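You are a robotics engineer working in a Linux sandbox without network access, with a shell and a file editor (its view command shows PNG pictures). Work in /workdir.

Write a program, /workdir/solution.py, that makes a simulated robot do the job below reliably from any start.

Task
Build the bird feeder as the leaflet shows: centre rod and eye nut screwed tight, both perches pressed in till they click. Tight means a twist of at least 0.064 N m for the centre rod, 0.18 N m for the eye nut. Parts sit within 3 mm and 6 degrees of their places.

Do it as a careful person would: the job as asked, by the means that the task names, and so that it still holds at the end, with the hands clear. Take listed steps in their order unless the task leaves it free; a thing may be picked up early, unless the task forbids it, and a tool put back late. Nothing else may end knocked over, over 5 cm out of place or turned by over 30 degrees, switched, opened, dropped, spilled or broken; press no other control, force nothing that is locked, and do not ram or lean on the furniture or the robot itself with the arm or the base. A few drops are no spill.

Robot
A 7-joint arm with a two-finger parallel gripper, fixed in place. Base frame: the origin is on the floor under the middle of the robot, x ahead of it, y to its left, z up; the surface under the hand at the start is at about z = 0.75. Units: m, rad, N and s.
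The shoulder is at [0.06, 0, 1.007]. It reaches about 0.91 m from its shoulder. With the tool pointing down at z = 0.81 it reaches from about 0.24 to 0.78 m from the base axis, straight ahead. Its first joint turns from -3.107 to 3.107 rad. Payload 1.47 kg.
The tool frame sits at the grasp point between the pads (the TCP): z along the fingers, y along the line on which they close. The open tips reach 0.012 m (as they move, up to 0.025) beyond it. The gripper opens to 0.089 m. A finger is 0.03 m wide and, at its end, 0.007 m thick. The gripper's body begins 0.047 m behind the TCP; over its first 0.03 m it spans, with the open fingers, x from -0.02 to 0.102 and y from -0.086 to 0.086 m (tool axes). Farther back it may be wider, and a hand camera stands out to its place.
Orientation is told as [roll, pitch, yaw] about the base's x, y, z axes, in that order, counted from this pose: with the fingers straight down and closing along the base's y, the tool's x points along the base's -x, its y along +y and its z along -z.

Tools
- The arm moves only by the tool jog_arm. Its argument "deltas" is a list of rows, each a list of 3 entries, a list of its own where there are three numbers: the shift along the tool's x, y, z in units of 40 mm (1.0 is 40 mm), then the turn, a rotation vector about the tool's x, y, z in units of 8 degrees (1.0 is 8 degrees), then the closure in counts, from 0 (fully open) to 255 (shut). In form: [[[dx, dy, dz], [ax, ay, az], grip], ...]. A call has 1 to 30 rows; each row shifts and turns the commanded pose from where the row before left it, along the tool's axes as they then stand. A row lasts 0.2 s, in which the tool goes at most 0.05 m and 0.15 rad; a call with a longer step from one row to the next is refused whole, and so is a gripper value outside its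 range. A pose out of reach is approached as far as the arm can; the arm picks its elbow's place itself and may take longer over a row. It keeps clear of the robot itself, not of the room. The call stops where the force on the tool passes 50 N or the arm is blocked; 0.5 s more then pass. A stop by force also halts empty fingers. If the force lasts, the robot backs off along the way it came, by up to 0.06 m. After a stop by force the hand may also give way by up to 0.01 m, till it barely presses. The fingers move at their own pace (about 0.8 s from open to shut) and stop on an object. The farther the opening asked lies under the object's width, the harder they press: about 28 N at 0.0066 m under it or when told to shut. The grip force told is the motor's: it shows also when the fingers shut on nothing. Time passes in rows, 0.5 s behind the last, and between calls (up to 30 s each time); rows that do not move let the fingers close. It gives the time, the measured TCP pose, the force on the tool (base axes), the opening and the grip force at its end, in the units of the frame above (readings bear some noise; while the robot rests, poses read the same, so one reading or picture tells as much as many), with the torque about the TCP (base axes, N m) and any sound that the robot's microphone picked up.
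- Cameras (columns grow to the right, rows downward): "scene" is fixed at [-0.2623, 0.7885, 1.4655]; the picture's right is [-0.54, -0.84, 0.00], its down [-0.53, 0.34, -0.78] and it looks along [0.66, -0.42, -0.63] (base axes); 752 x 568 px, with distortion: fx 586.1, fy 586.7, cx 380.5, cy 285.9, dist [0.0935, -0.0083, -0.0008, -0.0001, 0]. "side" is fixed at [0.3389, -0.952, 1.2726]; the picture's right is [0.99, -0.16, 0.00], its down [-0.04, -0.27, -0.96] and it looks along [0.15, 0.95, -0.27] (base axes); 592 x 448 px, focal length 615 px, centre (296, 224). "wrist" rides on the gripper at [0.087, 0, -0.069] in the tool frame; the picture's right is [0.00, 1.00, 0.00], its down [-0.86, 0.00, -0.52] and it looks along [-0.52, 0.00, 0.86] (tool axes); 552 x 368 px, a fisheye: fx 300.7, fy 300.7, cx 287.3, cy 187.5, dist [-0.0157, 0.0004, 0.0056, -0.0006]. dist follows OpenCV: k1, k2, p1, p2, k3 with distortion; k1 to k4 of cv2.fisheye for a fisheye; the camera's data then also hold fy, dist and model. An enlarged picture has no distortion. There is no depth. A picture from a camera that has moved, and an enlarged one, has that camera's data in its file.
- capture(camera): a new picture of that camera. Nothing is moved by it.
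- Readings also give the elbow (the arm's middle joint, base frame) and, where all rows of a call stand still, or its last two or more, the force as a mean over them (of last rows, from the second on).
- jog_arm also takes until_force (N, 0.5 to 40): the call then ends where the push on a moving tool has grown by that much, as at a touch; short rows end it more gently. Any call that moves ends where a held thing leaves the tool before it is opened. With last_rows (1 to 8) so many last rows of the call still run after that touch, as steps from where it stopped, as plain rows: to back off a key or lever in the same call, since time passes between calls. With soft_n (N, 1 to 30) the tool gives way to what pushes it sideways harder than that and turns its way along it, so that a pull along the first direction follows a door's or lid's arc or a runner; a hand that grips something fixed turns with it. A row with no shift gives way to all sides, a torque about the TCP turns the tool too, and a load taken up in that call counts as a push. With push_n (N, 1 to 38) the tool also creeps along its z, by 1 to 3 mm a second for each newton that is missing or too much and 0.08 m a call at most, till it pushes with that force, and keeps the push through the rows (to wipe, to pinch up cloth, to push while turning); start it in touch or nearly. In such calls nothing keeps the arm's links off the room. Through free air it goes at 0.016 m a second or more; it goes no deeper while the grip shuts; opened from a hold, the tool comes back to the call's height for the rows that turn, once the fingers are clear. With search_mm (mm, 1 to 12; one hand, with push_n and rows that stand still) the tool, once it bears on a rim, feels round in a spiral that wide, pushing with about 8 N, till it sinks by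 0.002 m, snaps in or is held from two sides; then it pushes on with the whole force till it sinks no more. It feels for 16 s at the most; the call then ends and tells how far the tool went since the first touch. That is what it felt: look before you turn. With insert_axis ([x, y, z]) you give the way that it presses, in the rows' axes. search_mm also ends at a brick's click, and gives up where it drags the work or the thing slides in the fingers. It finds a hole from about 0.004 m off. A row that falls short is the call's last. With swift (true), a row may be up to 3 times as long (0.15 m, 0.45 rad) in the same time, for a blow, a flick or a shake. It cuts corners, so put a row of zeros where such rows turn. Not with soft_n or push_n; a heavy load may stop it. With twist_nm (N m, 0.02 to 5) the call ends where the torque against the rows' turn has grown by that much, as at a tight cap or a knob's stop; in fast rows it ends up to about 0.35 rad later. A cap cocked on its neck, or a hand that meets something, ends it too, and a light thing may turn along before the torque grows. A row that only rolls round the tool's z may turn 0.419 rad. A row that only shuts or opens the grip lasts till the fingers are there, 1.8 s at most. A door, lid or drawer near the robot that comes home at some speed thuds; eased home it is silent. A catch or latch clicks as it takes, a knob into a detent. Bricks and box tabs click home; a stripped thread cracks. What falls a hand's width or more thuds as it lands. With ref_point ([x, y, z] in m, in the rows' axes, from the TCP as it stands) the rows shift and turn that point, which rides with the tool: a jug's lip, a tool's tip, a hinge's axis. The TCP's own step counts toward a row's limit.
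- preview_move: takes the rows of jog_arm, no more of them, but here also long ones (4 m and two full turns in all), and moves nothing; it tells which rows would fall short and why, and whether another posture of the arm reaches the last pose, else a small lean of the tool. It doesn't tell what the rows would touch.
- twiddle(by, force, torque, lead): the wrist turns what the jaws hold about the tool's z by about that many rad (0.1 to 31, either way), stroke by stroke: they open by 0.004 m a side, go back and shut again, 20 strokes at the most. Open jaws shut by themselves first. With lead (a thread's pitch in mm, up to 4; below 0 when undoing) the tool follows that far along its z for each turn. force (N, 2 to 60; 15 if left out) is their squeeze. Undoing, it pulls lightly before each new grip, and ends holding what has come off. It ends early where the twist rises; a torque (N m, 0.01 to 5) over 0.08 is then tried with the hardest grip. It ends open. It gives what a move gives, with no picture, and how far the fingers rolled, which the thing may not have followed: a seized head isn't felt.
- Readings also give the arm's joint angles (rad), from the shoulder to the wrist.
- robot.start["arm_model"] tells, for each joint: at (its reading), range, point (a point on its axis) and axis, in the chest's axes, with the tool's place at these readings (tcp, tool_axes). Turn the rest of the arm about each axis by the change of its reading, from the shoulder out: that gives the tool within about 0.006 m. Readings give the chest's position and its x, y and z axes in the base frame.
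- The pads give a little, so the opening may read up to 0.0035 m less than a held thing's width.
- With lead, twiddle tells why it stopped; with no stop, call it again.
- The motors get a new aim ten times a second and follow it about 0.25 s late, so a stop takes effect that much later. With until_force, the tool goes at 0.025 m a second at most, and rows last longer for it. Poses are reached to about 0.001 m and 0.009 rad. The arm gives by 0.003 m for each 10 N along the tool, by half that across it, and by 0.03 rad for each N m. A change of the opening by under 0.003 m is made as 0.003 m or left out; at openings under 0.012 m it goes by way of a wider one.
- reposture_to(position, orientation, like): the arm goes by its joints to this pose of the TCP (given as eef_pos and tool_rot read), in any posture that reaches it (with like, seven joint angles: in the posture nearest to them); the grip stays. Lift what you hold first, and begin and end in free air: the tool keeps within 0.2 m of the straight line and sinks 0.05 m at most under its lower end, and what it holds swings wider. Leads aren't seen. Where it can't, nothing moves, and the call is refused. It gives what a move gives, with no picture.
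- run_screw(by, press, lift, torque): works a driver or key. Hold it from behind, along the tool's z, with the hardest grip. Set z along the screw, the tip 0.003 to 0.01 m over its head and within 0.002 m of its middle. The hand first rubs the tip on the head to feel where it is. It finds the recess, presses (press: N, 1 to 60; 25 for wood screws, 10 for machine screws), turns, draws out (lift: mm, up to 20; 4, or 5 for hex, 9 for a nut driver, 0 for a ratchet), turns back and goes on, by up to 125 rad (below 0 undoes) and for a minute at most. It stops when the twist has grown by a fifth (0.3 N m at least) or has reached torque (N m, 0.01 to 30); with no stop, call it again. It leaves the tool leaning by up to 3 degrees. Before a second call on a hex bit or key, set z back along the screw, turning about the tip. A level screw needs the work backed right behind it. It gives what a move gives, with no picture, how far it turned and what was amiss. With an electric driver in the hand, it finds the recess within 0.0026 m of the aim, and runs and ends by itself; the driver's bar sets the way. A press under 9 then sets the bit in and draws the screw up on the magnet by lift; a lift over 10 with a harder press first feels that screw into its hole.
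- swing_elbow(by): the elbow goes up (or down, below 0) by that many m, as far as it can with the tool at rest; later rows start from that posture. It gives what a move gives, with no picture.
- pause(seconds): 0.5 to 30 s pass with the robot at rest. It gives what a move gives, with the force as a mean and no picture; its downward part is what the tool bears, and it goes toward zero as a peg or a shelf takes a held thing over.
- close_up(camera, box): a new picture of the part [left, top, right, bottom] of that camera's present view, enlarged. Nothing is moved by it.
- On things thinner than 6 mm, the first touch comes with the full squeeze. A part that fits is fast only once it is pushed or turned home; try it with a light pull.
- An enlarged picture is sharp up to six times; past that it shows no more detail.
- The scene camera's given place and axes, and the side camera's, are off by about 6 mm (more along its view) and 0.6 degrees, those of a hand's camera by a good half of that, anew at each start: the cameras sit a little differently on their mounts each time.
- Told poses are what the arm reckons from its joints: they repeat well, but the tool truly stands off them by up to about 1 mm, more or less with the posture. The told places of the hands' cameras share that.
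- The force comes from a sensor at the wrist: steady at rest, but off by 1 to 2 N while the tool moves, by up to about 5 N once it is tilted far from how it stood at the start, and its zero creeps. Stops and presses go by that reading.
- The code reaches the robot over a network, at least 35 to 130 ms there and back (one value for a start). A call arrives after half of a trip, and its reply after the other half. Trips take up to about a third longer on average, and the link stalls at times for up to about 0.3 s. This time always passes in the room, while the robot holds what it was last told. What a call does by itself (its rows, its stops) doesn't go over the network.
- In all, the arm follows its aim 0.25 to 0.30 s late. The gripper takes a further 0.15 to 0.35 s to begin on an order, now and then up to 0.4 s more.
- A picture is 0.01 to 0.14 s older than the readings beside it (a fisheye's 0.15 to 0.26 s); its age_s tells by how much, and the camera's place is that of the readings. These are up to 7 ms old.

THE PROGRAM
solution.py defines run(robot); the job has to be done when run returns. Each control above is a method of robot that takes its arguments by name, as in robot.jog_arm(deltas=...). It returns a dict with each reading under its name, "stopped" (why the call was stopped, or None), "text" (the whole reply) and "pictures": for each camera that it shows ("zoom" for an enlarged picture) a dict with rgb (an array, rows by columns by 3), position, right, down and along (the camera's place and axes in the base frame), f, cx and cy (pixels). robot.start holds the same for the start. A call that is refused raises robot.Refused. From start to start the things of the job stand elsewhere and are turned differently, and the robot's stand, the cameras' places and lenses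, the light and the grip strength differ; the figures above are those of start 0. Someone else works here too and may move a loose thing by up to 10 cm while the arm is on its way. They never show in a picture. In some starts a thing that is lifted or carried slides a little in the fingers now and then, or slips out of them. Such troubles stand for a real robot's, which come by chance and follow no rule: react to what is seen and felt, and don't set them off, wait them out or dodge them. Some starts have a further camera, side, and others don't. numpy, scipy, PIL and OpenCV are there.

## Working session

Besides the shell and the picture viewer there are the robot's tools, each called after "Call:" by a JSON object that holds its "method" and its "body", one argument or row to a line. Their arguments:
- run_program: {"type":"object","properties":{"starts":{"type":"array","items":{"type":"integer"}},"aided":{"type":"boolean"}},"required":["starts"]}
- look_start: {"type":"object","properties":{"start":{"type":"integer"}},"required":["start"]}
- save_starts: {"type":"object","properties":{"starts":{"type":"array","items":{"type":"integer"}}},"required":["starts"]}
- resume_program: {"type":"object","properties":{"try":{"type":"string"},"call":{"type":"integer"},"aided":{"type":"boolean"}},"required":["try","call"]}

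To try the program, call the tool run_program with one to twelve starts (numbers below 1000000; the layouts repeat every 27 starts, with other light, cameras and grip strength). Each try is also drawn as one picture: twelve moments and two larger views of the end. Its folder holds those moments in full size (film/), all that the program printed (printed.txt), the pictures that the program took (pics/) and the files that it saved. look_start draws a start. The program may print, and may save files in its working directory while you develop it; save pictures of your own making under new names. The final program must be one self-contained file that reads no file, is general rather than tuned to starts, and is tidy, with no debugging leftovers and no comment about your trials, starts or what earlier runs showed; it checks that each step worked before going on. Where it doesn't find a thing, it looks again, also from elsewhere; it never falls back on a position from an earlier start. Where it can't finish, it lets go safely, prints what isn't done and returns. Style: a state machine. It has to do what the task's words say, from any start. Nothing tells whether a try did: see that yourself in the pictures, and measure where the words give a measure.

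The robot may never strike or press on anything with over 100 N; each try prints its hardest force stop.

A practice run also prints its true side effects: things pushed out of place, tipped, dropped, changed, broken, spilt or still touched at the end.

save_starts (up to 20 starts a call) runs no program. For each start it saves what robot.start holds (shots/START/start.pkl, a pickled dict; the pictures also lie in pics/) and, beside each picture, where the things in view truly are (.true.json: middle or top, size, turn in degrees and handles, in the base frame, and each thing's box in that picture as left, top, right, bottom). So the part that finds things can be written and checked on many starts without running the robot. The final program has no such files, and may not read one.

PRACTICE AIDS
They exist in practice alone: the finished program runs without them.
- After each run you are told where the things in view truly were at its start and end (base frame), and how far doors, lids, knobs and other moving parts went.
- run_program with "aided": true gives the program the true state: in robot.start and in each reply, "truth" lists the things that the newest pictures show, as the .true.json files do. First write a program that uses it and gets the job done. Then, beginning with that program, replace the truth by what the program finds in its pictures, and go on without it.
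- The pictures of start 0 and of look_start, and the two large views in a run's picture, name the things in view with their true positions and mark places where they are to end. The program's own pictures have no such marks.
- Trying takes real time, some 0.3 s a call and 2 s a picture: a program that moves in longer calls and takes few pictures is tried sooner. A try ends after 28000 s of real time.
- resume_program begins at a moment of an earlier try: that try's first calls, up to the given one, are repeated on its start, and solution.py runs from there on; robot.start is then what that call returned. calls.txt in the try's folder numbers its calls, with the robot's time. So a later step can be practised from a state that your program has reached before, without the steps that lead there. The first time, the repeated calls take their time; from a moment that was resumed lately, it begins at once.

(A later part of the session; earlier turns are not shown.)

```bash
cd /workdir/dev; cat src/g_eyes.py src/h_plan.py
```

```text
# ----------------------------------------------------------------------------------------------
# The cameras
# ----------------------------------------------------------------------------------------------
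class Eyes:
    """Takes pictures with the hand camera, whose true place on its mount it works out, and with the fixed ones."""

    def __init__(self, robot, arm, bench, pilot):
        self.robot, self.arm, self.bench, self.pilot = robot, arm, bench, pilot
        self.lenses = robot.start["pictures"]
        self.mount = inverse(arm.pose) @ View(self.lenses["wrist"]).pose
        self.correction = np.eye(4)
        self.fixed = {name: View(picture) for name, picture in self.lenses.items() if name != "wrist"}

    def hand_view(self, picture):
        fingers = Shape()
        fingers.solids = hand_shape(round(self.arm.gap)).solids[:12]
        picture = {**picture, "position": apply(self.arm.pose, self.mount[:3, 3]) / 1000}
        return View(picture, self.correction, [(fingers, self.arm.pose)])

    def wide(self):
        self.arm.calm()
        return self.hand_view(self.robot.capture(camera="wrist")["pictures"]["wrist"])

    def enlarged(self, camera, pixels, margin):
        """An enlarged picture of the part of a camera's view that holds these pixels."""
        size = np.array(self.lenses[camera]["rgb"].shape[1::-1])
        low, high = np.clip([pixels.min(0) - margin, pixels.max(0) + margin], 0, size)
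        half = np.maximum((high - low) / 2, 46)
        middle = np.clip((low + high) / 2, half, size - half)
        box = np.concatenate([middle - half, middle + half]).round().astype(int).tolist()
        return self.robot.close_up(camera=camera, box=box)["pictures"]["zoom"]

    def close(self, points, margin=8):
        """An enlarged picture of these points from the hand camera."""
        self.arm.calm()
        lens = self.lenses["wrist"]
        local = apply(inverse(self.arm.pose @ self.mount), points)
        sideways = np.linalg.norm(local[:, :2], axis=1, keepdims=True) + 1e-9
        pixels = local[:, :2] / sideways * np.arctan2(sideways, local[:, 2:]) * lens["f"] + (lens["cx"], lens["cy"])
        return self.hand_view(self.enlarged("wrist", pixels, margin))

    def from_the_room(self, points=None):
        """Pictures from the fixed cameras, whole or enlarged round the points."""
        self.arm.calm()
        views = []
        for camera, whole in self.fixed.items():
            if points is None:
                picture = self.robot.capture(camera=camera)["pictures"][camera]
            else:
                picture = self.enlarged(camera, whole.project(points), 12)
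            views.append(View(picture, inverse(whole.told) @ whole.pose, self.arm.body()))
        return views

    def standpoint(self, target, distance, azimuth, slant):
        """The tool's pose with the camera looking at a target, towards an azimuth and so far off the vertical."""
        along = pointing(azimuth, slant)
        return frame(target - distance * along, pointing(azimuth, slant + np.pi / 2), along) @ inverse(self.mount)

    def go_to_see(self, target, distance, azimuth, slant, most=180):
        """Brings the camera before a target, as near to the wanted direction as the arm can. Says whether it could."""
        veers = [veer for veer in (0, 15, -15, 30, -30, 50, -50, 75, -75, 110, -110, 180) if abs(veer) <= most]
        choices = itertools.product(veers, (0, -15, 15, 30), (0, 60))
        for veer, dip, back in sorted(choices, key=lambda c: abs(c[0]) + 1.5 * abs(c[1]) + 0.5 * c[2]):
            tool = self.standpoint(target, distance + back, azimuth + rad(veer), slant + rad(dip))
            if self.pilot.can_stand(tool, 25):
                self.pilot.travel(tool)
                return True
        return False

    def look_at(self, centre, shape, azimuth, slant, most=180):
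        """A close picture, in a list, of a shape with its middle at this point; no picture if the arm can't."""
        if self.go_to_see(centre, 190 + 1.3 * shape.radius, azimuth, slant, most):
            return [self.close(ball(centre, shape.radius + 8), 4)]
        return []

    def look_round(self, centre, shape, count=2):
        """Close pictures of a shape from above and from one or two sides."""
        return joined(self.look_at(centre, shape, heading(centre) + rad(azimuth), rad(slant))
                      for azimuth, slant in ((140, 10), (220, 38), (110, 40))[:count])

    def calibrate(self, views, height_known):
        """Fits the board's pose and the camera's place on its mount to pictures of the floor from all round.

        Returns by how much the pictures still disagree.
        """
        start = self.bench.board
        spread = np.array([30, 30, 0.1 if height_known else 30, 0.002, 0.002, 0.1, 4, 4, 8, 0.008, 0.008, 0.008])
        doubt = (5, 5, 5, 1, 1, 1.5) if height_known else (12, 12, 10, 1, 1, 1.5)
        sights = [(view, fit(FLOOR, start, [view], doubt)) for view in views]
        marks = FLOOR.corners[FLOOR.corners[:, 2] > 1]
        sights = [(view, apply(inverse(view.pose) @ seen.pose, marks)) for view, seen in sights if seen.share > 0.6]
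        if len(sights) < 3:
            raise Setback("the floor is not seen well enough")

        def misses(guess):
            errors = []
            for view, found in sights:
                expected = apply(inverse(view.told @ motion(guess[6:])) @ start @ motion(guess[:6]), marks)
                errors.append((expected[:, :2] * found[:, 2:] / expected[:, 2:] - found[:, :2]).ravel() / 0.3)
            return np.concatenate([*errors, guess / spread])

        best = least_squares(misses, np.zeros(12), x_scale=spread, loss="soft_l1").x
        best = least_squares(misses, best, x_scale=spread, loss="cauchy").x
        self.bench.board, self.correction = start @ motion(best[:6]), motion(best[6:])
        for view in views:
            view.pose = view.told @ self.correction
        return 0.3 * np.median(np.abs(misses(best)[:-12]))

    def calibrate_room(self):
        """Moves the fixed cameras so that they see the floor where it is, and does without those that don't."""
        board, fixed = self.bench.board, {}
        for (camera, whole), view in zip(self.fixed.items(), self.from_the_room(apply(board, FLOOR.corners))):
            seen = fit(FLOOR, board, [view], (14, 14, 10, 0.5, 0.5, 0.7), self.bench.things(FLOOR, BOARD))
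            trace("room", camera, seen.share, seen.length, deg6(difference(board, seen.pose)))
            if seen.share > 0.55 and seen.length > 30:
                whole.pose = whole.told @ inverse(view.told) @ board @ inverse(seen.pose) @ view.pose
                fixed[camera] = whole
        self.fixed = fixed

    def show_to_room(self):
        """Holds what is in the fingers up, with its face to a fixed camera, if the arm can."""
        for whole, place, veer, lean in itertools.product(
                self.fixed.values(), ((0, -60, 230), (0, -60, 280), (0, 0, 280)), rad([0, 25, -25]), rad([25, 10])):
            spot = apply(self.bench.board, place)
            azimuth = heading(whole.eye - spot) + veer
            face = pointing(azimuth, lean + np.pi / 2)
            tool = frame(spot, face * np.copysign(1, face @ self.arm.aim[:3, 1]), pointing(azimuth, lean))
            if whole.shows(whole.project(ball(spot, 90))).all() and self.pilot.can_stand(tool, 20):
                return self.pilot.travel(tool)


# ----------------------------------------------------------------------------------------------
# Choosing grips
# ----------------------------------------------------------------------------------------------
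Stance = collections.namedtuple("Stance", "cost pose opening")
Plan = collections.namedtuple("Plan", "cost grip take put settled final")


class Planner:
    """Chooses how to take a part and how to set it down, within reach and clear of all things."""

    STEEPEST = rad(68)
    HOVER = 48

    def __init__(self, arm, bench):
        self.arm, self.bench = arm, bench

    def leaning(self, tools):
        """What the hand's lean costs in these poses."""
        lean = np.arccos(np.clip(-tools[..., 2, 2], -1, 1))
        return np.where(lean < self.STEEPEST, (lean / rad(35)) ** 2 + 1.5 * np.maximum(-tools[..., 2, 0], 0), np.inf)

    def strain(self, tool, rise):
        """The cost of a pose for the arm: without bounds where it is out of reach."""
        low = self.arm.kinematics.solve(tool)
        high = None if low is None else self.arm.kinematics.solve(backed(tool, rise))
        if high is None or abs(high[6] - low[6]) > 1:
            return np.inf
        return 2 * max(0.95 - high[3], 0) + max(abs(low[6]) - 2.5, 0) + 0.3 * max(abs(low[4]) - 0.8, 0)

    def stance(self, part, grip, pose, margins, rise, bound=np.inf):
        """The best of the equal poses of a part for this grip, with the opening for it, or None.

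        The open fingers keep one of the margins from the part, and the hand can draw back so far.
        """
        things, best = self.bench.things(part), None
        poses = pose @ np.array(part.kind.twins)
        costs = self.leaning(poses @ grip.pose)
        for cost, twin in zip(np.sort(costs), poses[np.argsort(costs)]):
            if cost >= bound - 0.02:
                break
            tool = twin @ grip.pose
            for margin in margins:
                opening = min(round(grip.width + 2 * margin), int(WIDE_OPEN))
                room = self.bench.room(hand_shape(round(grip.width)), tool, things, 8.0)
                for height in range(0, int(rise) + 1, 12):
                    if room >= 0.4:
                        room = self.bench.room(hand_shape(opening), backed(tool, height),
                                               things + [(part.shape, twin)] * (grip.spare and height > 0), room)
                total = cost + 1.5 / room - 1.5 / 8 + 4 / margin - 4 / margins[0] if room >= 0.4 else np.inf
                if total < bound:
                    total += self.strain(tool, rise)
                if total < bound:
                    best, bound = Stance(total, twin, opening), total
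                if room > 4:
                    break
        return best

    def take(self, part, grip, pose, bound=np.inf):
        return self.stance(part, grip._replace(pose=grip.skew @ grip.pose), pose, (8, 5, 3), self.HOVER, bound)

    @staticmethod
    def price(part, grip):
        """The cost of a grip, with more for each like it that has failed."""
        return grip.cost + 3 * sum(np.dot(apart(grip.pose, pose), (1, 40)) < 12 for pose in part.fumbled)

    @staticmethod
    def finishes(part, grip):
        """Whether a grip is fit for putting the part in."""
        return not grip.spare and not (part.twist and grip.pose[2, 2] > -0.999)

    def direct(self, part, pose):
        """The best plan that takes a part from this pose to its place in one grip, or None."""
        best = None
        goal = self.bench.board @ raised(part.place, part.release)
        for grip in sorted(part.kind.plain_grips, key=lambda grip: grip.cost):
            price = self.price(part, grip)
            bound = (np.inf if best is None else best.cost) - price
            take = self.finishes(part, grip) and self.take(part, grip, pose, bound)
            put = take and self.stance(part, grip, goal, (2,), part.rim + 20, bound - take.cost)
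            if put:
                best = Plan(price + take.cost + put.cost, grip, take, put, goal, True)
        return best

    def press(self, part):
        """The tool's pose with the tips of the shut fingers on a perch that is in its place."""
        choices = [(grip.cost + stance.cost, stance.pose @ grip.pose) for grip in FINGERTIPS
                   if (stance := self.stance(part, grip, self.bench.board @ part.place, (0.5,), 36))]
        if not choices:
            raise Setback("it is out of reach")
        return min(choices, key=lambda choice: choice[0])[1]

    def handiness(self, point, room):
        """How good a place with so much room round it is for working there."""
        return room - abs(np.linalg.norm(point[:2]) - 470) / 5

    def spots(self, part):
        """Free places on the board, well apart and within easy reach, the best first."""
        things = self.bench.things(part, BOARD)
        rated = []
        for x, y in itertools.product(range(-360, 361, 20), range(-125, 116, 20)):
            point = apply(self.bench.board, (x, y, 0))
            probes = point + np.outer((5, 60, 120), Z)
            room = min(shape.distance(apply(inverse(pose), probes), 90.0) for shape, pose in things)
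            if room > 30:
                rated.append((self.handiness(point, room), point))
        spots = []
        for _, point in sorted(rated, key=lambda item: -item[0]):
            if len(spots) < 5 and all(np.linalg.norm(point - other) > 80 for other in spots):
                spots.append(point)
        return spots

    def stops(self, part):
        """Where a part can wait for another grip: for each way of resting, a list of stops for each spot."""
        kind, bench, spots = part.kind, self.bench, self.spots(part)

        def free(stops, *ground):
            things = bench.things(part, *ground)
            return [stop for stop in stops if bench.room(kind.shape, stop.settled, things, 3) >= 3]

        def at(spot, rest):
            poses = [shift(spot - apply(pose, kind.shape.centre) * (1, 1, 0)) @ pose for pose in kind.headings(rest, 12)]
            return free([Stop(pose, pose) for pose in poses], BOARD)

        ways = [[at(spot, rest) for spot in spots] for rest in kind.rests]
        ways += [[free([Stop(*bench.board @ np.array(nook))], FLOOR, FITTINGS)] for nook in kind.nooks]
        return [[stops for stops in way if stops] for way in ways if any(way)]

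    def ease(self, kind, pose, relief=None):
        """For each grip, a lower bound of its cost at this pose; without bounds where the hand would dig in."""
        tools = (pose @ np.array(kind.twins))[:, None] @ np.array([grip.pose for grip in kind.grips])
        costs, widths = self.leaning(tools), np.array([round(grip.width) for grip in kind.grips])
        for width in set(widths.tolist()):
            chosen = np.isfinite(costs) & (widths == width)
            corners = np.concatenate([hand_shape(width).corners, hand_shape(width + 6).solids[0].corners,
                                      hand_shape(width + 6).solids[1].corners])
            points = corners @ tools[chosen][:, :3, :3].transpose(0, 2, 1) + tools[chosen][:, None, :3, 3]
            ground = self.bench.ground(pose[:3, 3]) if relief is None else relief.heights(points)
            costs[chosen] += np.where((points[..., 2] - ground).min(1) < 0.3, np.inf, 0)
        return costs.min(0)

    def openings(self, part, pose, costs):
        """The grips that can take a part in this pose, as indices with stances, by these costs of going on with them."""
        costs = costs + self.ease(part.kind, pose, Relief(self.bench.board, self.bench.things(part)))
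        for index in np.argsort(costs)[:min(150, np.isfinite(costs).sum())]:
            take = self.take(part, part.kind.grips[index], pose)
            if take:
                yield index, take

    def indirect(self, part, ways, outlooks):
        """A plan that sets a part down at a stop from where it can go on.

        Each outlook has, for each way of resting and each grip, the cost of setting down so and finishing from there:
        the first in one more move, the second in two, and so on.
        """
        outlook, plans, open_ended = outlooks[-1], [], {}

        def goes_on(stop):
            if id(stop) not in open_ended:
                open_ended[id(stop)] = (self.direct(part, stop.settled) if len(outlooks) == 1
                                        else next(self.openings(part, stop.settled, prices + outlooks[-2].min(0)), None))
            return open_ended[id(stop)]

        prices = np.array([self.price(part, grip) for grip in part.kind.grips])
        for index, take in itertools.islice(self.openings(part, self.bench.pose(part), prices + outlook.min(0)), 30):
            grip, costs = part.kind.grips[index], outlook[:, index]
            choices = ((way, stops) for way in np.argsort(costs)[:3] if np.isfinite(costs[way]) for stops in ways[way])
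            for way, stops in choices:
                puts = [(put, stop) for stop in stops if (put := self.stance(part, grip, stop.put, (4, 2), 36))]
                put, stop = next((pair for pair in sorted(puts, key=lambda pair: pair[0].cost) if goes_on(pair[1])),
                                 (None, None))
                if put:
                    cost = prices[index] + take.cost + put.cost + costs[way] - self.leaning(put.pose @ grip.pose)
                    plans.append(Plan(cost, grip, take, put, stop.settled @ inverse(stop.put) @ put.pose, False))
                    break
            if len(plans) > 5:
                break
        return min(plans, key=lambda plan: plan.cost, default=None)

    def plan(self, part):
        """The first move of the shortest series that brings a part to its place, or None."""
        kind = part.kind
        plan = self.direct(part, self.bench.pose(part))
        ways = [] if plan else self.stops(part)
        if ways:
            puts, takes = (np.array([self.ease(kind, way[0][0][k]) for way in ways]) for k in (0, 1))
            onward = np.where([self.finishes(part, grip) for grip in kind.grips],
                              self.ease(kind, self.bench.board @ raised(part.place, part.release)), np.inf)
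            outlooks = []
            while plan is None and len(outlooks) < 4:
                outlooks.append(puts + (takes + onward + [grip.cost for grip in kind.grips]).min(1, keepdims=True))
                onward = outlooks[-1].min(0)
                plan = self.indirect(part, ways, outlooks)
        return plan

    def drag(self, part):
        """Where to put the tips of the shut fingers on a part, and the shift that takes it to a freer place."""
        bench, shape, pose = self.bench, part.shape, self.bench.pose(part)
        centre, things = apply(pose, shape.centre), bench.things(part)
        start = min(bench.room(shape, raised(pose, 1.5), things, 1.0), 1.0)
        rated = []
        for direction in ring((0, 0, 0), 1, count=24):
            for length in range(10, 111, 10):
                way = length * direction
                if bench.room(shape, shift(way + 1.5 * Z) @ pose, things, 1.0) < start - 1:
                    break
                flat = bench.laid_flat(part.kind, shift(way) @ pose)
                ground = [FLOOR] if bench.ground(centre + way) > bench.level else []
                room = bench.room(shape, flat, bench.things(part, BOARD, *ground), 20.0, table=False)
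                if length >= 20 and bench.ground(centre + way) >= bench.level:
                    rated.append((self.handiness(centre + way, 4 * room) - length / 5 + 3 * CHANCE.normal(), way))
        for _, way in sorted(rated, key=lambda item: -item[0])[:40]:
            for ahead, yaw, lean in itertools.product((0.3, 0, -0.3), rad([0, 180, 90, -90]), rad([0, 20, -20])):
                tool = shift(centre + ahead * shape.radius * unit(way)) @ turn(Z * (heading(way) + yaw)) @ DOWN
                tool = tool @ turn(Y * lean) @ shift(-tip_depth(0) * Z)
                tips = apply(tool, np.mgrid[-15:16:3, -6:7:3, tip_depth(0):tip_depth(0) + 1].reshape(3, -1).T)
                shares = first_hit([(shape, pose)], centre + 1e5 * Z, tips - 200 * Z)
                if (shares < 1).mean() > 0.3:
                    tool = raised(tool, (1 - shares.min()) * (1e5 + 200) - 200)
                    poses = [raised(tool, 25), tool, shift(way / 2) @ tool, shift(way) @ tool]
                    if all(self.strain(pose, 12) < 3 and bench.room(hand_shape(0), pose, things, 2) >= 2 for pose in poses):
                        return tool, way
        raise Setback("the fingers can't get at it")
```

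```bash
cd /workdir/dev; sed -n 1,330p src/i_build.py
```

```text
# ----------------------------------------------------------------------------------------------
# The job, as a state machine: each state does one step, checks it and returns the next state
# ----------------------------------------------------------------------------------------------
class Builder:
    PATIENCE = 30

    def __init__(self, robot):
        self.arm, self.bench = Arm(robot), Bench()
        self.pilot, self.planner = Pilot(self.arm, self.bench), Planner(self.arm, self.bench)
        self.eyes = Eyes(robot, self.arm, self.bench, self.pilot)
        self.views = [View(picture) for picture in robot.start["pictures"].values()]
        self.part = self.plan = self.target = self.trouble = None
        self.tries = self.misses = self.measures = self.strokes = 0
        self.slack = 0.0

    def work(self, state):
        while state:
            on_state(self, state)
            try:
                state = state()
            except Setback as setback:
                trace("SETBACK", setback)
                self.trouble = setback
                self.tries += 1
                state = self.recover if self.tries < self.PATIENCE else self.give_up

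    # ---- getting to know the bench ----

    def find_board(self):
        """Finds the feeder floor in the pictures at hand, else in new ones from all over the table."""
        bench = self.bench
        bench.board = None
        board = find_floor(self.views, bench.level)
        for bearing in rad([0, 45, -45, 90, -90]):
            spot = (450 * np.cos(bearing), 450 * np.sin(bearing), bench.level)
            if board is None and self.eyes.go_to_see(spot, 450, bearing + np.pi, 0):
                board = find_floor([self.eyes.wide()], bench.level)
        if board is None:
            self.views = self.eyes.from_the_room()
            raise Setback("the feeder floor is not to be seen")
        bench.board = board if board[:3, 1] @ board[:3, 3] > 0 else board @ HALF_TURN
        return self.calibrate

    def calibrate(self):
        """Looks at the floor from all round, to learn how the hand camera sits."""
        board, self.views = self.bench.board, []
        way_round = 1 if self.arm.joints[6] < 0 else -1
        for azimuth, slant in rad([(40, 31), (110, 10), (180, 25), (250, 42), (320, 15)]):
            if self.eyes.go_to_see(apply(board, FLOOR_TOP * Z), 330, heading(board[:3, 3]) - way_round * azimuth, slant):
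                self.views.append(self.eyes.close(apply(board, FLOOR.corners), 14))
        self.eyes.calibrate(self.views, height_known=False)
        return self.touch_floor

    def touch_floor(self):
        """Feels the height of the floor with the tips of the shut fingers."""
        arm, bench = self.arm, self.bench
        tools = [bench.board @ shift(x, -50, FLOOR_TOP + tip_depth(0)) @ yaw @ DOWN
                 for x in (92, -92) for yaw in turns_about(Z, 4)]
        tools = [tool for tool in tools if self.pilot.can_stand(raised(tool, 20), 6)]
        if not tools:
            raise Setback("the floor is out of reach")
        tool = min(tools, key=lambda tool: apart(arm.aim, tool)[1])
        arm.closure_for(0)
        self.pilot.travel(raised(tool, 20))
        arm.trim()
        touched = arm.follow([raised(tool, -18)], step=1.3, until_force=2)
        bench.board = raised(bench.board, (arm.pose - tool)[2, 3])
        arm.rise(30)
        miss = self.eyes.calibrate(self.views, height_known=True)
        trace("calibrated", miss, bench.board[:3, 3], deg6(difference(UPRIGHT, self.eyes.correction)))
        if not touched or miss > 0.5:
            raise Setback("the floor is not where it was seen")
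        arm.closure_for(WIDE_OPEN)
        return self.survey

    def overview(self):
        """Pictures of the whole board from above."""
        board, views = self.bench.board, []
        for x in (-330, -110, 110, 330):
            if self.eyes.go_to_see(apply(board, (x, 0, 0)), 380, heading(-board[:3, 1]), 0):
                views.append(self.eyes.close(apply(board, rectangle(x, 10, 0, 480, 480)), 0))
        return views

    def find(self, part, views, near=None, guesses=()):
        """Notes where the pictures, or closer looks at what they hint at, show a part. Says whether they do."""
        tried = []
        for find in Hunt(part, views, self.bench).finds(near, guesses):
            centre = apply(find.pose, part.shape.centre)
            trace("find", part.name, centre, find.merit, find.fullness, find.share)
            if len(tried) < 3 and all(np.linalg.norm(centre - other) > 25 for other in tried):
                tried.append(centre)
                pose = find.pose if find.fullness > 0.4 and find.share > 0.6 else self.look_closely(part, find.pose)
                if pose is not None:
                    self.bench.note(part, pose)
                    return True
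        return False

    def look_closely(self, part, pose):
        """The pose in which close looks show a part that lies loose about here, or None."""
        centre = apply(pose, part.shape.centre)
        self.views = self.eyes.look_round(centre, part.shape, 2 if part.rack is None else 3)
        finds = Hunt(part, self.views, self.bench).finds(centre, [pose])
        trace("close", [(round(float(f.merit)), round(float(f.fullness), 2), round(float(f.share), 2)) for f in finds[:3]])
        return finds[0].pose if finds[0].fullness > 0.2 and finds[0].share > 0.45 else None

    def survey(self):
        """Sees which way round the board lies, and where the leaflet and the loose parts are."""
        bench, views = self.bench, self.overview()
        racks = [fit(FITTINGS, board, views, (2, 2, 0.5, 0.1, 0.1, 0.5)) for board in (bench.board, bench.board @ HALF_TURN)]
        trace("racks", [round(float(r.share), 2) for r in racks])
        if racks[1].share > racks[0].share:
            bench.board = bench.board @ HALF_TURN
        self.eyes.calibrate_room()
        bench.leaflet = find_leaflet(views + self.eyes.from_the_room()[:1], bench.board, bench.things())
        trace("leaflet", None if bench.leaflet is None else bench.leaflet[:3, 3])
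        for part in sorted(bench.parts, key=lambda part: -np.ptp(part.shape.bounds, axis=0).prod()):
            if part.pose is None:
                self.find(part, views)
        return self.choose

    # ---- fetching a part ----

    def choose(self):
        """Goes on to the next step of the leaflet."""
        part = next((part for part in self.bench.parts if not part.fitted), None)
        if part is None:
            return self.inspect
        self.part, self.plan, self.tries, self.misses, self.strokes = part, None, 0, 0, 0
        return self.search if part.pose is None else self.locate

    def search(self):
        """Looks for the part round where it was last, then over the whole bench."""
        part, bench, eyes = self.part, self.bench, self.eyes
        self.arm.closure_for(WIDE_OPEN)
        if part.pose is not None:
            point = apply(bench.board, apply(part.pose, part.shape.centre) * (1, 1, 0))
            views = [eyes.close(ball(point, 170), 0) for azimuth, slant in rad([(180, 0), (125, 35), (235, 35)])
                     if eyes.go_to_see(point, 370, heading(point) + azimuth + 0.3 * CHANCE.normal(), slant)]
            if self.find(part, views, point, [bench.board @ seat for seat in (part.place, part.rack) if seat is not None]):
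                return self.locate
        if self.find(part, self.overview()) or self.find(part, eyes.from_the_room()):
            return self.locate
        raise Lost("it is not to be seen")

    def look_in_seat(self):
        """The part's pose, if a close look shows it about where it is thought to be in its rack or place; else None."""
        part, bench = self.part, self.bench
        pose, others = bench.pose(part), bench.things(part, BOARD)
        self.views = self.eyes.look_round(apply(pose, part.shape.centre), part.shape)
        seen, loose = (fit(part.shape, pose, self.views, spread, others, shift(part.shape.centre))
                       for spread in ((2.5, 2.5, 0.3, 0.05, 0.05, 1), (3, 3, 4, 3, 3, 3)))
        trace("seen at", seen.share, loose.share, deg6(difference(seen.pose, loose.pose)))
        if part.near(part.pose, part.place) or loose.share > seen.share + 0.12:
            seen = loose
        return seen.pose if seen.share > 0.45 else None

    def locate(self):
        """Takes a close look at where the part is thought to be."""
        part, bench = self.part, self.bench
        pose = bench.pose(part)
        seated = part.near(part.pose, part.place) or part.near(part.pose, part.rack)
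        seen = self.look_in_seat() if seated else self.look_closely(part, pose)
        if seen is None:
            raise Lost("it is not where it was")
        show(self.views, part.shape, seen, bench.things(part))
        trace("moved", deg6(difference(pose, seen)), true_at(self, seen))
        bench.note(part, seen)
        if part.kind.error(seen, pose)[0] > 12 + part.shape.radius / 4:
            raise Setback("it has moved")
        if part.kind is CUP or part.kind is GABLE and not seated:
            bench.note(part, self.right_way_round(seen))
        if part.sits() and part.fast:
            part.fitted = True
            return self.choose
        return self.press if part.kind is PERCH and part.engaged() else self.take

    def right_way_round(self, pose):
        """The pose of a cup or a gable wall with its hollows on the right side, after more looks if need be."""
        kind, others = self.part.kind, self.bench.things(self.part)
        right = read_mark(kind.mark, pose, self.views, others)
        for side in SIDES:
            if right is None:
                azimuth = heading(side * pose[:3, :3] @ kind.mark.facing)
                views = self.eyes.look_at(apply(pose, kind.shape.centre), kind.shape, azimuth, rad(52), 30)
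                right = read_mark(kind.mark, pose, self.views + views, others)
        return pose if right is None else right

    def take(self):
        """Has a last look from just above the part, and grips it."""
        part, bench, arm = self.part, self.bench, self.arm
        self.tries += 1
        if self.tries >= self.PATIENCE:
            raise Setback("it does not come to its place")
        self.plan = plan = self.planner.plan(part)
        if plan is None:
            return self.drag
        trace("plan", plan.cost, plan.final, plan.grip.spare, plan.grip.width, np.array(plan.grip.point), plan.grip.pose[:3, 2], np.degrees(apart(plan.grip.skew, UPRIGHT)[1]), plan.take.pose[2, :3], plan.put.pose[2, :3])
        self.target, self.measures = inverse(bench.board) @ plan.put.pose, 0
        pose, grip, others = plan.take.pose, plan.grip.skew @ plan.grip.pose, bench.things(part)
        arm.closure_for(plan.take.opening)
        self.pilot.travel(backed(pose @ grip, Planner.HOVER))
        arm.trim()
        view = self.eyes.close(apply(pose, part.shape.corners), 14)
        level = inverse(pose) @ shift(apply(pose, part.shape.centre))
        seen = fit(part.shape, pose, [view], (2, 2, 0.3, 0.2, 0.2, 2), others, level)
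        show([view], part.shape, seen.pose, others)
        trace("hover", seen.share, deg6(difference(pose @ level, seen.pose @ level)))
        if seen.share < 0.3:
            raise Setback("it has moved")
        tool = fit(part.shape, pose, [view, *self.views], (1, 1, 0.3, 0.1, 0.1, 1), others, level, False).pose @ grip
        scraping = plan.grip.spare and bench.room(hand_shape(round(plan.grip.width)), tool, others, 2) < 1.6
        part.fumbled.append(plan.grip.pose)
        stopped = arm.follow([backed(tool, Planner.HOVER - 8), backed(tool, -1.2 * scraping)], step=5, until_force=5)
        if stopped and apart(arm.pose, tool)[0] > 2.5:
            raise Setback("the fingers met something")
        arm.set_gap(0)
        trace("gap", arm.gap, arm.force, deg6(difference(tool, arm.pose)), stopped)
        if not self.grips_it():
            raise Setback("the fingers did not get it")
        self.pilot.held = inverse(plan.grip.pose @ motion(difference(tool, arm.pose) * (1, 0, 1, 0, 1, 0)))
        if part.twist and part.engaged():
            return self.screw
        self.pilot.load, arm.snapped = part, False
        return self.lift

    def drag(self):
        """Drags a part that offers no grip to a freer place, under the tips of the shut fingers."""
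        part, arm = self.part, self.arm
        tool, way = self.planner.drag(part)
        trace("NOTE drag", way @ self.bench.board[:3, :3], tool[:3, 2])
        arm.closure_for(0)
        self.pilot.travel(raised(tool, 25))
        arm.trim()
        if not arm.follow([raised(tool, 6), raised(tool, -10)], step=1.5, until_force=3):
            raise Lost("it is not where it was")
        arm.follow([shift(way) @ arm.aim], step=2, push_n=5)
        self.bench.note(part, shift((arm.pose - tool)[:3, 3] * (1, 1, 0)) @ self.bench.pose(part))
        arm.aim = arm.pose
        arm.rise(30)
        arm.closure_for(WIDE_OPEN)
        return self.locate

    def lift(self):
        """Lifts the part a little, and sets it down again for a new grip if it has slid or swung far."""
        part, arm = self.part, self.arm
        start = arm.aim
        arm.rise(25, backed)
        if not self.holding():
            raise Lost("it slipped out of the fingers")
        slide = self.slide_seen()
        if np.linalg.norm(slide * (1, 1, 1, 0, 30, 0)) > 10 and len(part.fumbled) < 6:
            trace("NOTE put back")
            arm.follow([start], step=2.5, until_force=3)
            self.let_go(self.plan.take.opening)
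            return self.locate
        part.fumbled.pop()
        return self.carry

    def grips_it(self):
        width = self.plan.grip.width
        return max(width - 3.5, 0.8) < self.arm.gap < width + 3

    def holding(self):
        return self.pilot.load is not None and self.grips_it()

    def tool_for(self, pose):
        """The tool's pose with the held part at this pose on the board."""
        return self.bench.board @ pose @ inverse(self.pilot.held)

    def tool_at(self, height):
        """The tool's pose with the held part so high over its target."""
        return self.tool_for(raised(self.target, height))

    def height(self):
        """How high the held part is over its target."""
        centre = self.part.shape.centre
        return (apply(self.arm.pose @ self.pilot.held, centre) - apply(self.bench.board @ self.target, centre))[2]

    def carry(self):
        """Brings the part over its place, or over the spot where it is to be set down for another grip."""
        goal = self.tool_at(self.part.rim + 15 if self.plan.final else 22)
        self.pilot.travel(self.arm.over(goal, 20))
        if not self.holding():
            raise Lost("it slipped out of the fingers")
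        if self.arm.follow([goal], step=5, until_force=5):
            raise Setback("it meets something on its way down")
        return self.line_up

    def set_down(self):
        """Sets the part down for another grip; at a nook it feels for the slot."""
        in_nook = apart(self.plan.settled, self.plan.put.pose)[1] > 0.01
        for aside in (0, 1.5, -1.5, 3, -3, 4.5, -4.5) if in_nook else (0,):
            target = self.target @ shift(aside * Y)
            self.guide([raised(target, 17), raised(target, -8)], 2.5, step=1.5)
            self.state("set")
            if self.height() < 6:
                break
        self.bench.note(self.part, self.plan.settled)
        self.let_go(self.plan.put.opening)
        return self.locate

    def see_floor(self, views, others):
        """Notes where the floor has got to between its fences."""
        floor = fit(FLOOR, self.bench.board, views, (1.5, 1.5, 0.2, 0.05, 0.05, 0.5), others)
        trace("floor", floor.share, floor.length, deg6(difference(self.bench.board, floor.pose)))
        if floor.share > 0.6 and floor.length > 50:
            self.bench.board = floor.pose

    def slide_seen(self):
        """How all cameras see the part to have slid along the pads and turned on them, as a motion at the pads."""
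        part, held, tool = self.part, self.pilot.held, self.arm.pose
        corners = apply(tool @ held, part.shape.corners)
        corners = np.concatenate([corners, corners - 15 * Z])
        self.views = [view.reduced(2.5 * np.linalg.norm(corners.mean(0) - view.eye))
                      for view in [self.eyes.close(corners, 16), *self.eyes.from_the_room(corners)]]
        down, others = unit(tool[2, :3] * (-1, 0, -1)), self.bench.things(part, BOARD)
        pads = inverse(held) @ PADS
        still = fit(part.shape, tool @ held, self.views, (1, 0.6, 1, 0.3, 0.7, 0.3), others, pads)
        moves = [shift(sunk * down) for sunk in (0, 11, 22)]
        if self.plan.grip.spare:
            point = apply(held, self.plan.grip.point)
            axis = Y * np.sign(np.cross(apply(held, part.shape.centre) - point, down)[1])
            moves += [about(point, axis * swing) for swing in rad([15, 30, 45, 65, 85])]
        slid = [fit(part.shape, tool @ move @ held, self.views, (7, 0.6, 7, 0.3, 8, 0.3), others, pads) for move in moves]
        gains = [(support(seen) - support(still)) / (still.length + 1) for seen in slid]
        seen = slid[np.argmax(gains)]
        slide = difference(tool @ PADS, seen.pose @ pads) * (1, 0, 1, 0, 1, 0)
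        trace("in hand", still.share, seen.share, still.length, np.array(gains), deg6(slide), true_at(self, tool @ held))
        if max(gains) > 0.03: show(self.views, part.shape, seen.pose, others)
        return slide * (seen.share > 0.45 and max(gains) > 0.03)
```

```bash
cd /workdir/dev; sed -n 331,640p src/i_build.py
```

```text
    def allow_for(self, slide):
        """Takes over so much of a slide as is more than the cameras' doubt."""
        slide = slide * np.repeat([np.linalg.norm(slide[:3]) > 2.5, abs(slide[4]) > rad(1.2)], 3)
        self.pilot.held = PADS @ motion(slide) @ inverse(PADS) @ self.pilot.held

    def line_up(self):
        """Looks at the floor, and whether the part has slid in the fingers."""
        part, bench, arm = self.part, self.bench, self.arm
        arm.trim()
        if np.linalg.norm(self.target[:2, 3]) < 100:
            self.see_floor([self.eyes.close(apply(bench.board, FLOOR.corners), 5)],
                           [*bench.things(part, FLOOR, BOARD), (part.shape, arm.pose @ self.pilot.held)])
        slide = self.slide_seen()
        if self.measures < 2 and np.linalg.norm(slide * (1, 1, 1, 0, 100, 0)) > 2.5:
            return self.measure
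        if not self.plan.final:
            return self.set_down
        return {GABLE: self.tilt_in, TROUGH: self.tilt_in, CUP: self.tilt_in, PANE: self.slide_in}.get(part.kind, self.lower)

    def measure(self):
        """Holds the part up to the fixed cameras, to see how it lies in the fingers now."""
        self.measures += 1
        self.eyes.show_to_room()
        self.allow_for(self.slide_seen())
        return self.carry

    # ---- putting it in ----

    def state(self, tag):
        trace(tag, self.height(), deg6(difference(self.bench.board @ shift(self.target[:3, 3]), self.arm.pose @ self.pilot.held @ inverse(self.target) @ shift(self.target[:3, 3]))),
              self.arm.force, self.arm.gap, (self.arm.reply["stopped"] or "")[:20])

    def guide(self, poses, force, step=4.0):
        """Takes the held part through poses on the board. Says whether it met less than this force."""
        return not self.arm.follow([self.tool_for(pose) for pose in poses], step, 0.04, until_force=force)

    def tilt_in(self):
        """Sets one corner into its slot, slides it against the walls, and rights the part on the way down."""
        part, target = self.part, self.target
        across = (1, 0) if self.misses % 2 == 0 else (0.8, 0.6)
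        half, tilt, inside = {GABLE: ((6, 30), (8, 3.5), (2.6, 3.5)),
                              TROUGH: ((62, 3), (2, 12), (3.5, 2.2)),
                              CUP: np.outer((17, 8, 3.2), across)}[part.kind]
        inside = np.multiply(inside, (1, 1.35, 0.7)[self.misses % 3])
        hand = apply(inverse(self.bench.board), self.tool_for(target)[:3, 3])
        sides = np.where(np.abs(target[:2, 3]) > 1, np.sign(target[:2, 3]), np.copysign(1, hand[:2])) * np.sign(half)
        corner = target[:3, 3] + np.append(sides * half, part.rim)
        lean = np.cross(Z, np.append(sides * rad(tilt), 0))

        def pose(inward, depth, share):
            return shift(-np.append(sides * inward, depth)) @ about(corner, share * lean) @ raised(target, part.rim)

        self.guide([pose(inside, -6, 1)], 6, step=8)
        for stage, force in (((inside, 2, 1), 6), ((-1.3, 2.8, 1), 10), ((-1, 3.8, 0), 10)):
            self.guide([pose(*stage)], force)
            self.state("stage")
        self.guide([raised(target, 2), raised(target, -0.5)], 6)
        self.state("down")
        if part.rim - 4 < self.height() < part.rim + 2 and part.kind is not TROUGH:
            self.arm.feel_for_hole(3)
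            self.state("felt")
        if 1.5 < self.height() < part.rim - 2.5:
            self.arm.follow([raised(self.arm.aim, -self.height() - 2)], step=4, until_force=12)
            self.state("down")
        if self.height() > part.rim - 4:
            raise Setback("it does not go in")
        return self.release

    def slide_in(self):
        """Hooks one end of a pane into its groove, then the other, each from the low side of the gable's slope."""
        target = self.target
        side = np.sign(target[1, 3])
        end = np.copysign(1, apply(inverse(self.bench.board), self.tool_for(target)[:3, 3])[0])
        higher = (0, 1, -1)[self.misses % 3]

        def pose(along, first, second):
            first, second = (np.array([x * 53.5, side * out, GROOVE_LIP - target[2, 3] + up + higher])
                             for x, (out, up) in ((end, first), (-end, second)))
            tilt = turn(np.cross(end * X, unit(first - second)))
            foot = target[:3, 3]
            return shift(foot + first + end * along * X) @ tilt @ shift(-foot - end * 53.5 * X) @ target

        for stage in ((-1.5, (3, 5), (3, 13)), (-1.5, (3, 0.6), (3, 8.6)), (-1.5, (-1.4, 0.6), (-1, 8.6)),
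                      (-1.5, (-0.8, -3), (-0.8, 5)), (1.4, (0, -3), (3, 5)), (1.4, (0, -3.5), (3, 0.6)),
                      (1.4, (0, -3.5), (-1.5, 0.6)), (1.2, (0, -5), (-1.1, -4)), (0, (0, -9), (0, -9))):
            if not self.guide([pose(*stage)], 4):
                self.state(str(stage))
                raise Setback("it does not go in")
        self.guide([raised(target, -1)], 5)
        self.state("down")
        if self.height() > 9:
            raise Setback("it does not go in")
        return self.release

    def lower(self):
        """Lowers a part straight, and feels for the way where it meets a rim."""
        part, arm = self.part, self.arm
        for twist in rad([0, 0.5, -1, 1.5, -2]):
            arm.follow([raised(arm.aim, -self.height() - 1.5)], step=4, until_force=5)
            self.state("down")
            if self.height() < 3:
                return self.centre_grip if part.twist else self.release
            if self.height() > part.rim + 3:
                break
            arm.follow([about(apply(arm.aim @ self.pilot.held, (0, 0, 0)), twist * Z) @ arm.aim])
            arm.feel_for_hole(3)
            self.state("felt")
        raise Setback("it does not go in")

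    def centre_grip(self):
        """Takes a new grip on a part that stands on its thread, if it has slid off the axis of the hand."""
        arm = self.arm
        tool = arm.aim @ self.pilot.held @ self.plan.grip.pose
        self.bench.note(self.part, arm.pose @ self.pilot.held)
        self.pilot.load = None
        if np.dot(apart(arm.aim, tool), (1, 40)) > 2:
            arm.set_gap(self.plan.take.opening)
            arm.move(tool, step=3)
            arm.set_gap(0)
            self.pilot.held = inverse(self.plan.grip.pose)
        return self.screw

    def twist_on(self, angle, **options):
        """Turns the held part on its thread. Says whether the twist stopped it."""
        arm = self.arm
        stopped = arm.follow([arm.aim @ shift(0, 0, share * angle / (2 * np.pi)) @ turn(Z * share * angle)
                              for share in (0.5, 1)], swing=0.2, **options)
        self.bench.note(self.part, arm.pose @ self.pilot.held)
        return stopped

    def grip_anew(self):
        """Lets go, takes the wrist half a turn back, and grips again at the height that the thread has reached."""
        arm = self.arm
        arm.set_gap(20 if self.part.kind is ROD else 44)
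        self.slack = arm.twist
        back = raised(arm.aim, max(-self.height() - self.part.release - 1, 0))
        arm.move(*[back @ turn(-Z * np.pi * share) for share in (0.5, 1)], swing=0.4)
        arm.set_gap(0)
        if not self.grips_it():
            raise Setback("the fingers did not get it")

    def screw(self):
        """Turns the part by half turns, with a new grip after each, till it resists."""
        while self.strokes < 36:
            self.strokes += 1
            if self.arm.joints[6] > 1.0:
                self.grip_anew()
            stopped = self.twist_on(min(1.5 - self.arm.joints[6], np.pi), twist_nm=0.04 + 0.35 * self.part.twist)
            if stopped or self.strokes < 3: self.state(f"stroke {self.strokes} {self.arm.joints[6]} {self.arm.reply['moment']}")
            if stopped:
                return self.tighten
        self.strokes = 0
        raise Setback("it does not come tight")

    def tighten(self):
        """Turns on in small steps till the twist is well over what is asked."""
        part, arm = self.part, self.arm
        log = []
        for step in range(30):
            if arm.joints[6] > 2.4:
                self.grip_anew()
            self.twist_on(0.1)
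            first = self.slack - arm.twist
            arm.rest(1)
            lasting = self.slack - arm.twist
            log.append((round(first * 100), round(lasting * 100)))
            if lasting > 1.25 * part.twist + 0.01 or first > 2 * part.twist + 0.01:
                trace("twist", self.slack, log)
                part.place = shift(part.place[:3, 3]) @ turn(Z * heading(part.pose[:3, 0]))
                return self.release
            if step > 1 and first < 0.035 + 0.1 * part.twist:
                break
        trace("NOTE not tight yet", self.slack, log)
        return self.screw

    def let_go(self, opening):
        self.arm.set_gap(opening)
        self.pilot.load = None
        self.arm.rise(30, backed)

    def release(self):
        part = self.part
        part.pose, part.fast = raised(part.place, part.release * (part.kind is PERCH)), part.kind is not PERCH
        self.let_go(self.plan.put.opening)
        return self.press if part.kind is PERCH else self.check

    def press(self):
        """Presses a perch into its clips with the tips of the shut fingers, harder each time, till it clicks."""
        part, arm = self.part, self.arm
        tool = self.planner.press(part)
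        arm.closure_for(0)
        self.pilot.travel(raised(tool, 18))
        arm.trim()
        for force in (12, 20, 28, 35, 40):
            if not arm.follow([raised(tool, 8), raised(tool, -3 - 0.6 * force)][force > 12:], step=1.5, until_force=force):
                raise Setback("it is not in its clips")
            height = (arm.pose - tool)[2, 3]
            trace("press", force, height, deg6(difference(tool, arm.pose)), arm.force, arm.snapped)
            if height < 1.6 and (arm.snapped or force == 40):
                arm.snapped, part.fast, part.pose = False, True, part.place
                arm.rise(30)
                arm.closure_for(WIDE_OPEN)
                return self.check
        raise Setback("it does not click")

    def check(self):
        """Looks, from more sides if need be, whether the part sits in its place."""
        part, bench, self.views = self.part, self.bench, []
        centre = apply(bench.board @ part.place, part.shape.centre)
        inward = heading(bench.board[:3, :3] @ -part.place[:3, 3]) if part.place[:2, 3].any() else heading(centre)
        pivot = shift(part.shape.centre)
        for veer, slant in rad([(-40, 45), (40, 45), (0, 10), (100, 35)]):
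            views = self.eyes.look_at(centre, part.shape, inward + veer, slant, 30)
            if views and not self.views:
                self.see_floor([self.eyes.close(apply(bench.board, FLOOR.corners), 5)], bench.things(FLOOR, BOARD))
                views += self.eyes.from_the_room(apply(bench.board @ part.place, part.shape.corners))
            self.views += views
            others = [*bench.things(part, FLOOR), (FLOOR, raised(bench.board, -1))]
            seen = fit(part.shape, bench.board @ part.place, self.views, (1, 1, 5, 3, 3, 1), others, pivot)
            bench.note(part, seen.pose)
            trace("check", len(self.views), seen.share, seen.length, deg6(difference(part.place @ pivot, part.pose @ pivot)), true_at(self, bench.board @ part.place))
            if seen.share > 0.55 and seen.length > 30 and part.sits():
                show(self.views, part.shape, seen.pose, others)
                if part.kind is CUP:
                    bench.note(part, self.right_way_round(seen.pose))
                part.fitted = part.sits()
                break
        if part.kind is PANE and self.tries < 8 and self.walls_splayed():
            part.fitted = part.fast = False
        if not part.fitted:
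            raise Setback("it does not sit in its place")
        part.pose = part.place
        return self.choose

    def walls_splayed(self):
        """Whether the gable walls lean apart, as they do where a pane has missed a groove."""
        bench, tops = self.bench, []
        for wall in (part for part in bench.parts if part.kind is GABLE):
            seen = fit(wall.shape, bench.pose(wall), self.views, (0.5, 0.5, 0.5, 0.5, 4, 0.5), bench.things(wall))
            tops.append(apply(seen.pose if seen.share > 0.45 else bench.pose(wall), 85 * Z))
        trace("walls", np.linalg.norm(tops[0] - tops[1]))
        return np.linalg.norm(tops[0] - tops[1]) > 116.5

    # ---- trouble, and the end ----

    def recover(self):
        """Gets the hand clear after a setback, and picks the step to go on with."""
        arm, pilot, part = self.arm, self.pilot, self.part
        if self.holding():
            self.misses += 1
            arm.rise(np.clip(part.rim + 15 - self.height(), 5, 160))
            if self.misses % 3 == 0 and not part.near(part.pose, part.rack):
                self.turn_back()
                return self.carry
            return self.measure
        if pilot.load is not None:
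            self.bench.note(part, arm.pose @ pilot.held)
            self.trouble = Lost(self.trouble)
        self.let_go(max(arm.gap, self.plan.take.opening if self.plan else WIDE_OPEN))
        if part is None:
            return self.find_board
        return self.search if part.pose is None or isinstance(self.trouble, Lost) else self.locate

    def turn_back(self):
        """Changes the plan, so that the part goes back to where it was taken from."""
        self.plan = self.plan._replace(put=self.plan.take, settled=self.plan.take.pose, final=False)
        self.target = inverse(self.bench.board) @ self.plan.take.pose

    def give_up(self):
        """Puts back what is in the fingers, and lets go."""
        trace("GIVE UP")
        if self.holding():
            with contextlib.suppress(Setback):
                self.arm.rise(40)
                self.turn_back()
                self.carry()
            with contextlib.suppress(Setback):
                self.arm.follow([raised(self.arm.aim, -self.height() - 8)], step=3, until_force=3)
        with contextlib.suppress(Setback):
            self.let_go(max(self.arm.gap, self.plan.take.opening if self.plan else WIDE_OPEN))
        print(f"Stopped at the {self.part.name if self.part else 'feeder floor'}: {self.trouble}.")
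        return self.report

    def inspect(self):
        """Has a last look at the feeder from above, and goes back to a part that has left its place."""
        bench, views = self.bench, []
        for azimuth in rad([60, 120]):
            if self.eyes.go_to_see(apply(bench.board, 50 * Z), 380, heading(bench.board[:3, 0]) + azimuth, rad(25)):
                views.append(self.eyes.close(apply(bench.board, ball(50 * Z, 150)), 0))
        self.see_floor(views, bench.things(FLOOR, BOARD))
        for part in bench.parts:
            seen = fit(part.shape, bench.pose(part), views, (1, 1, 1, 1, 1, 1), bench.things(part, FLOOR))
            trace("inspect", part.name, seen.share, seen.length)
            if seen.length > 40 and seen.share < 0.3 and not part.doubted:
                part.fitted, part.doubted = False, True
        return self.report if all(part.fitted for part in bench.parts) else self.choose

    def report(self):
        missing = [part.name for part in self.bench.parts if not part.fitted]
        print(f"Not done: {', '.join(missing)}." if missing else "The bird feeder is built.")


def run(robot):
    builder = Builder(robot)
    builder.work(builder.find_board)
```

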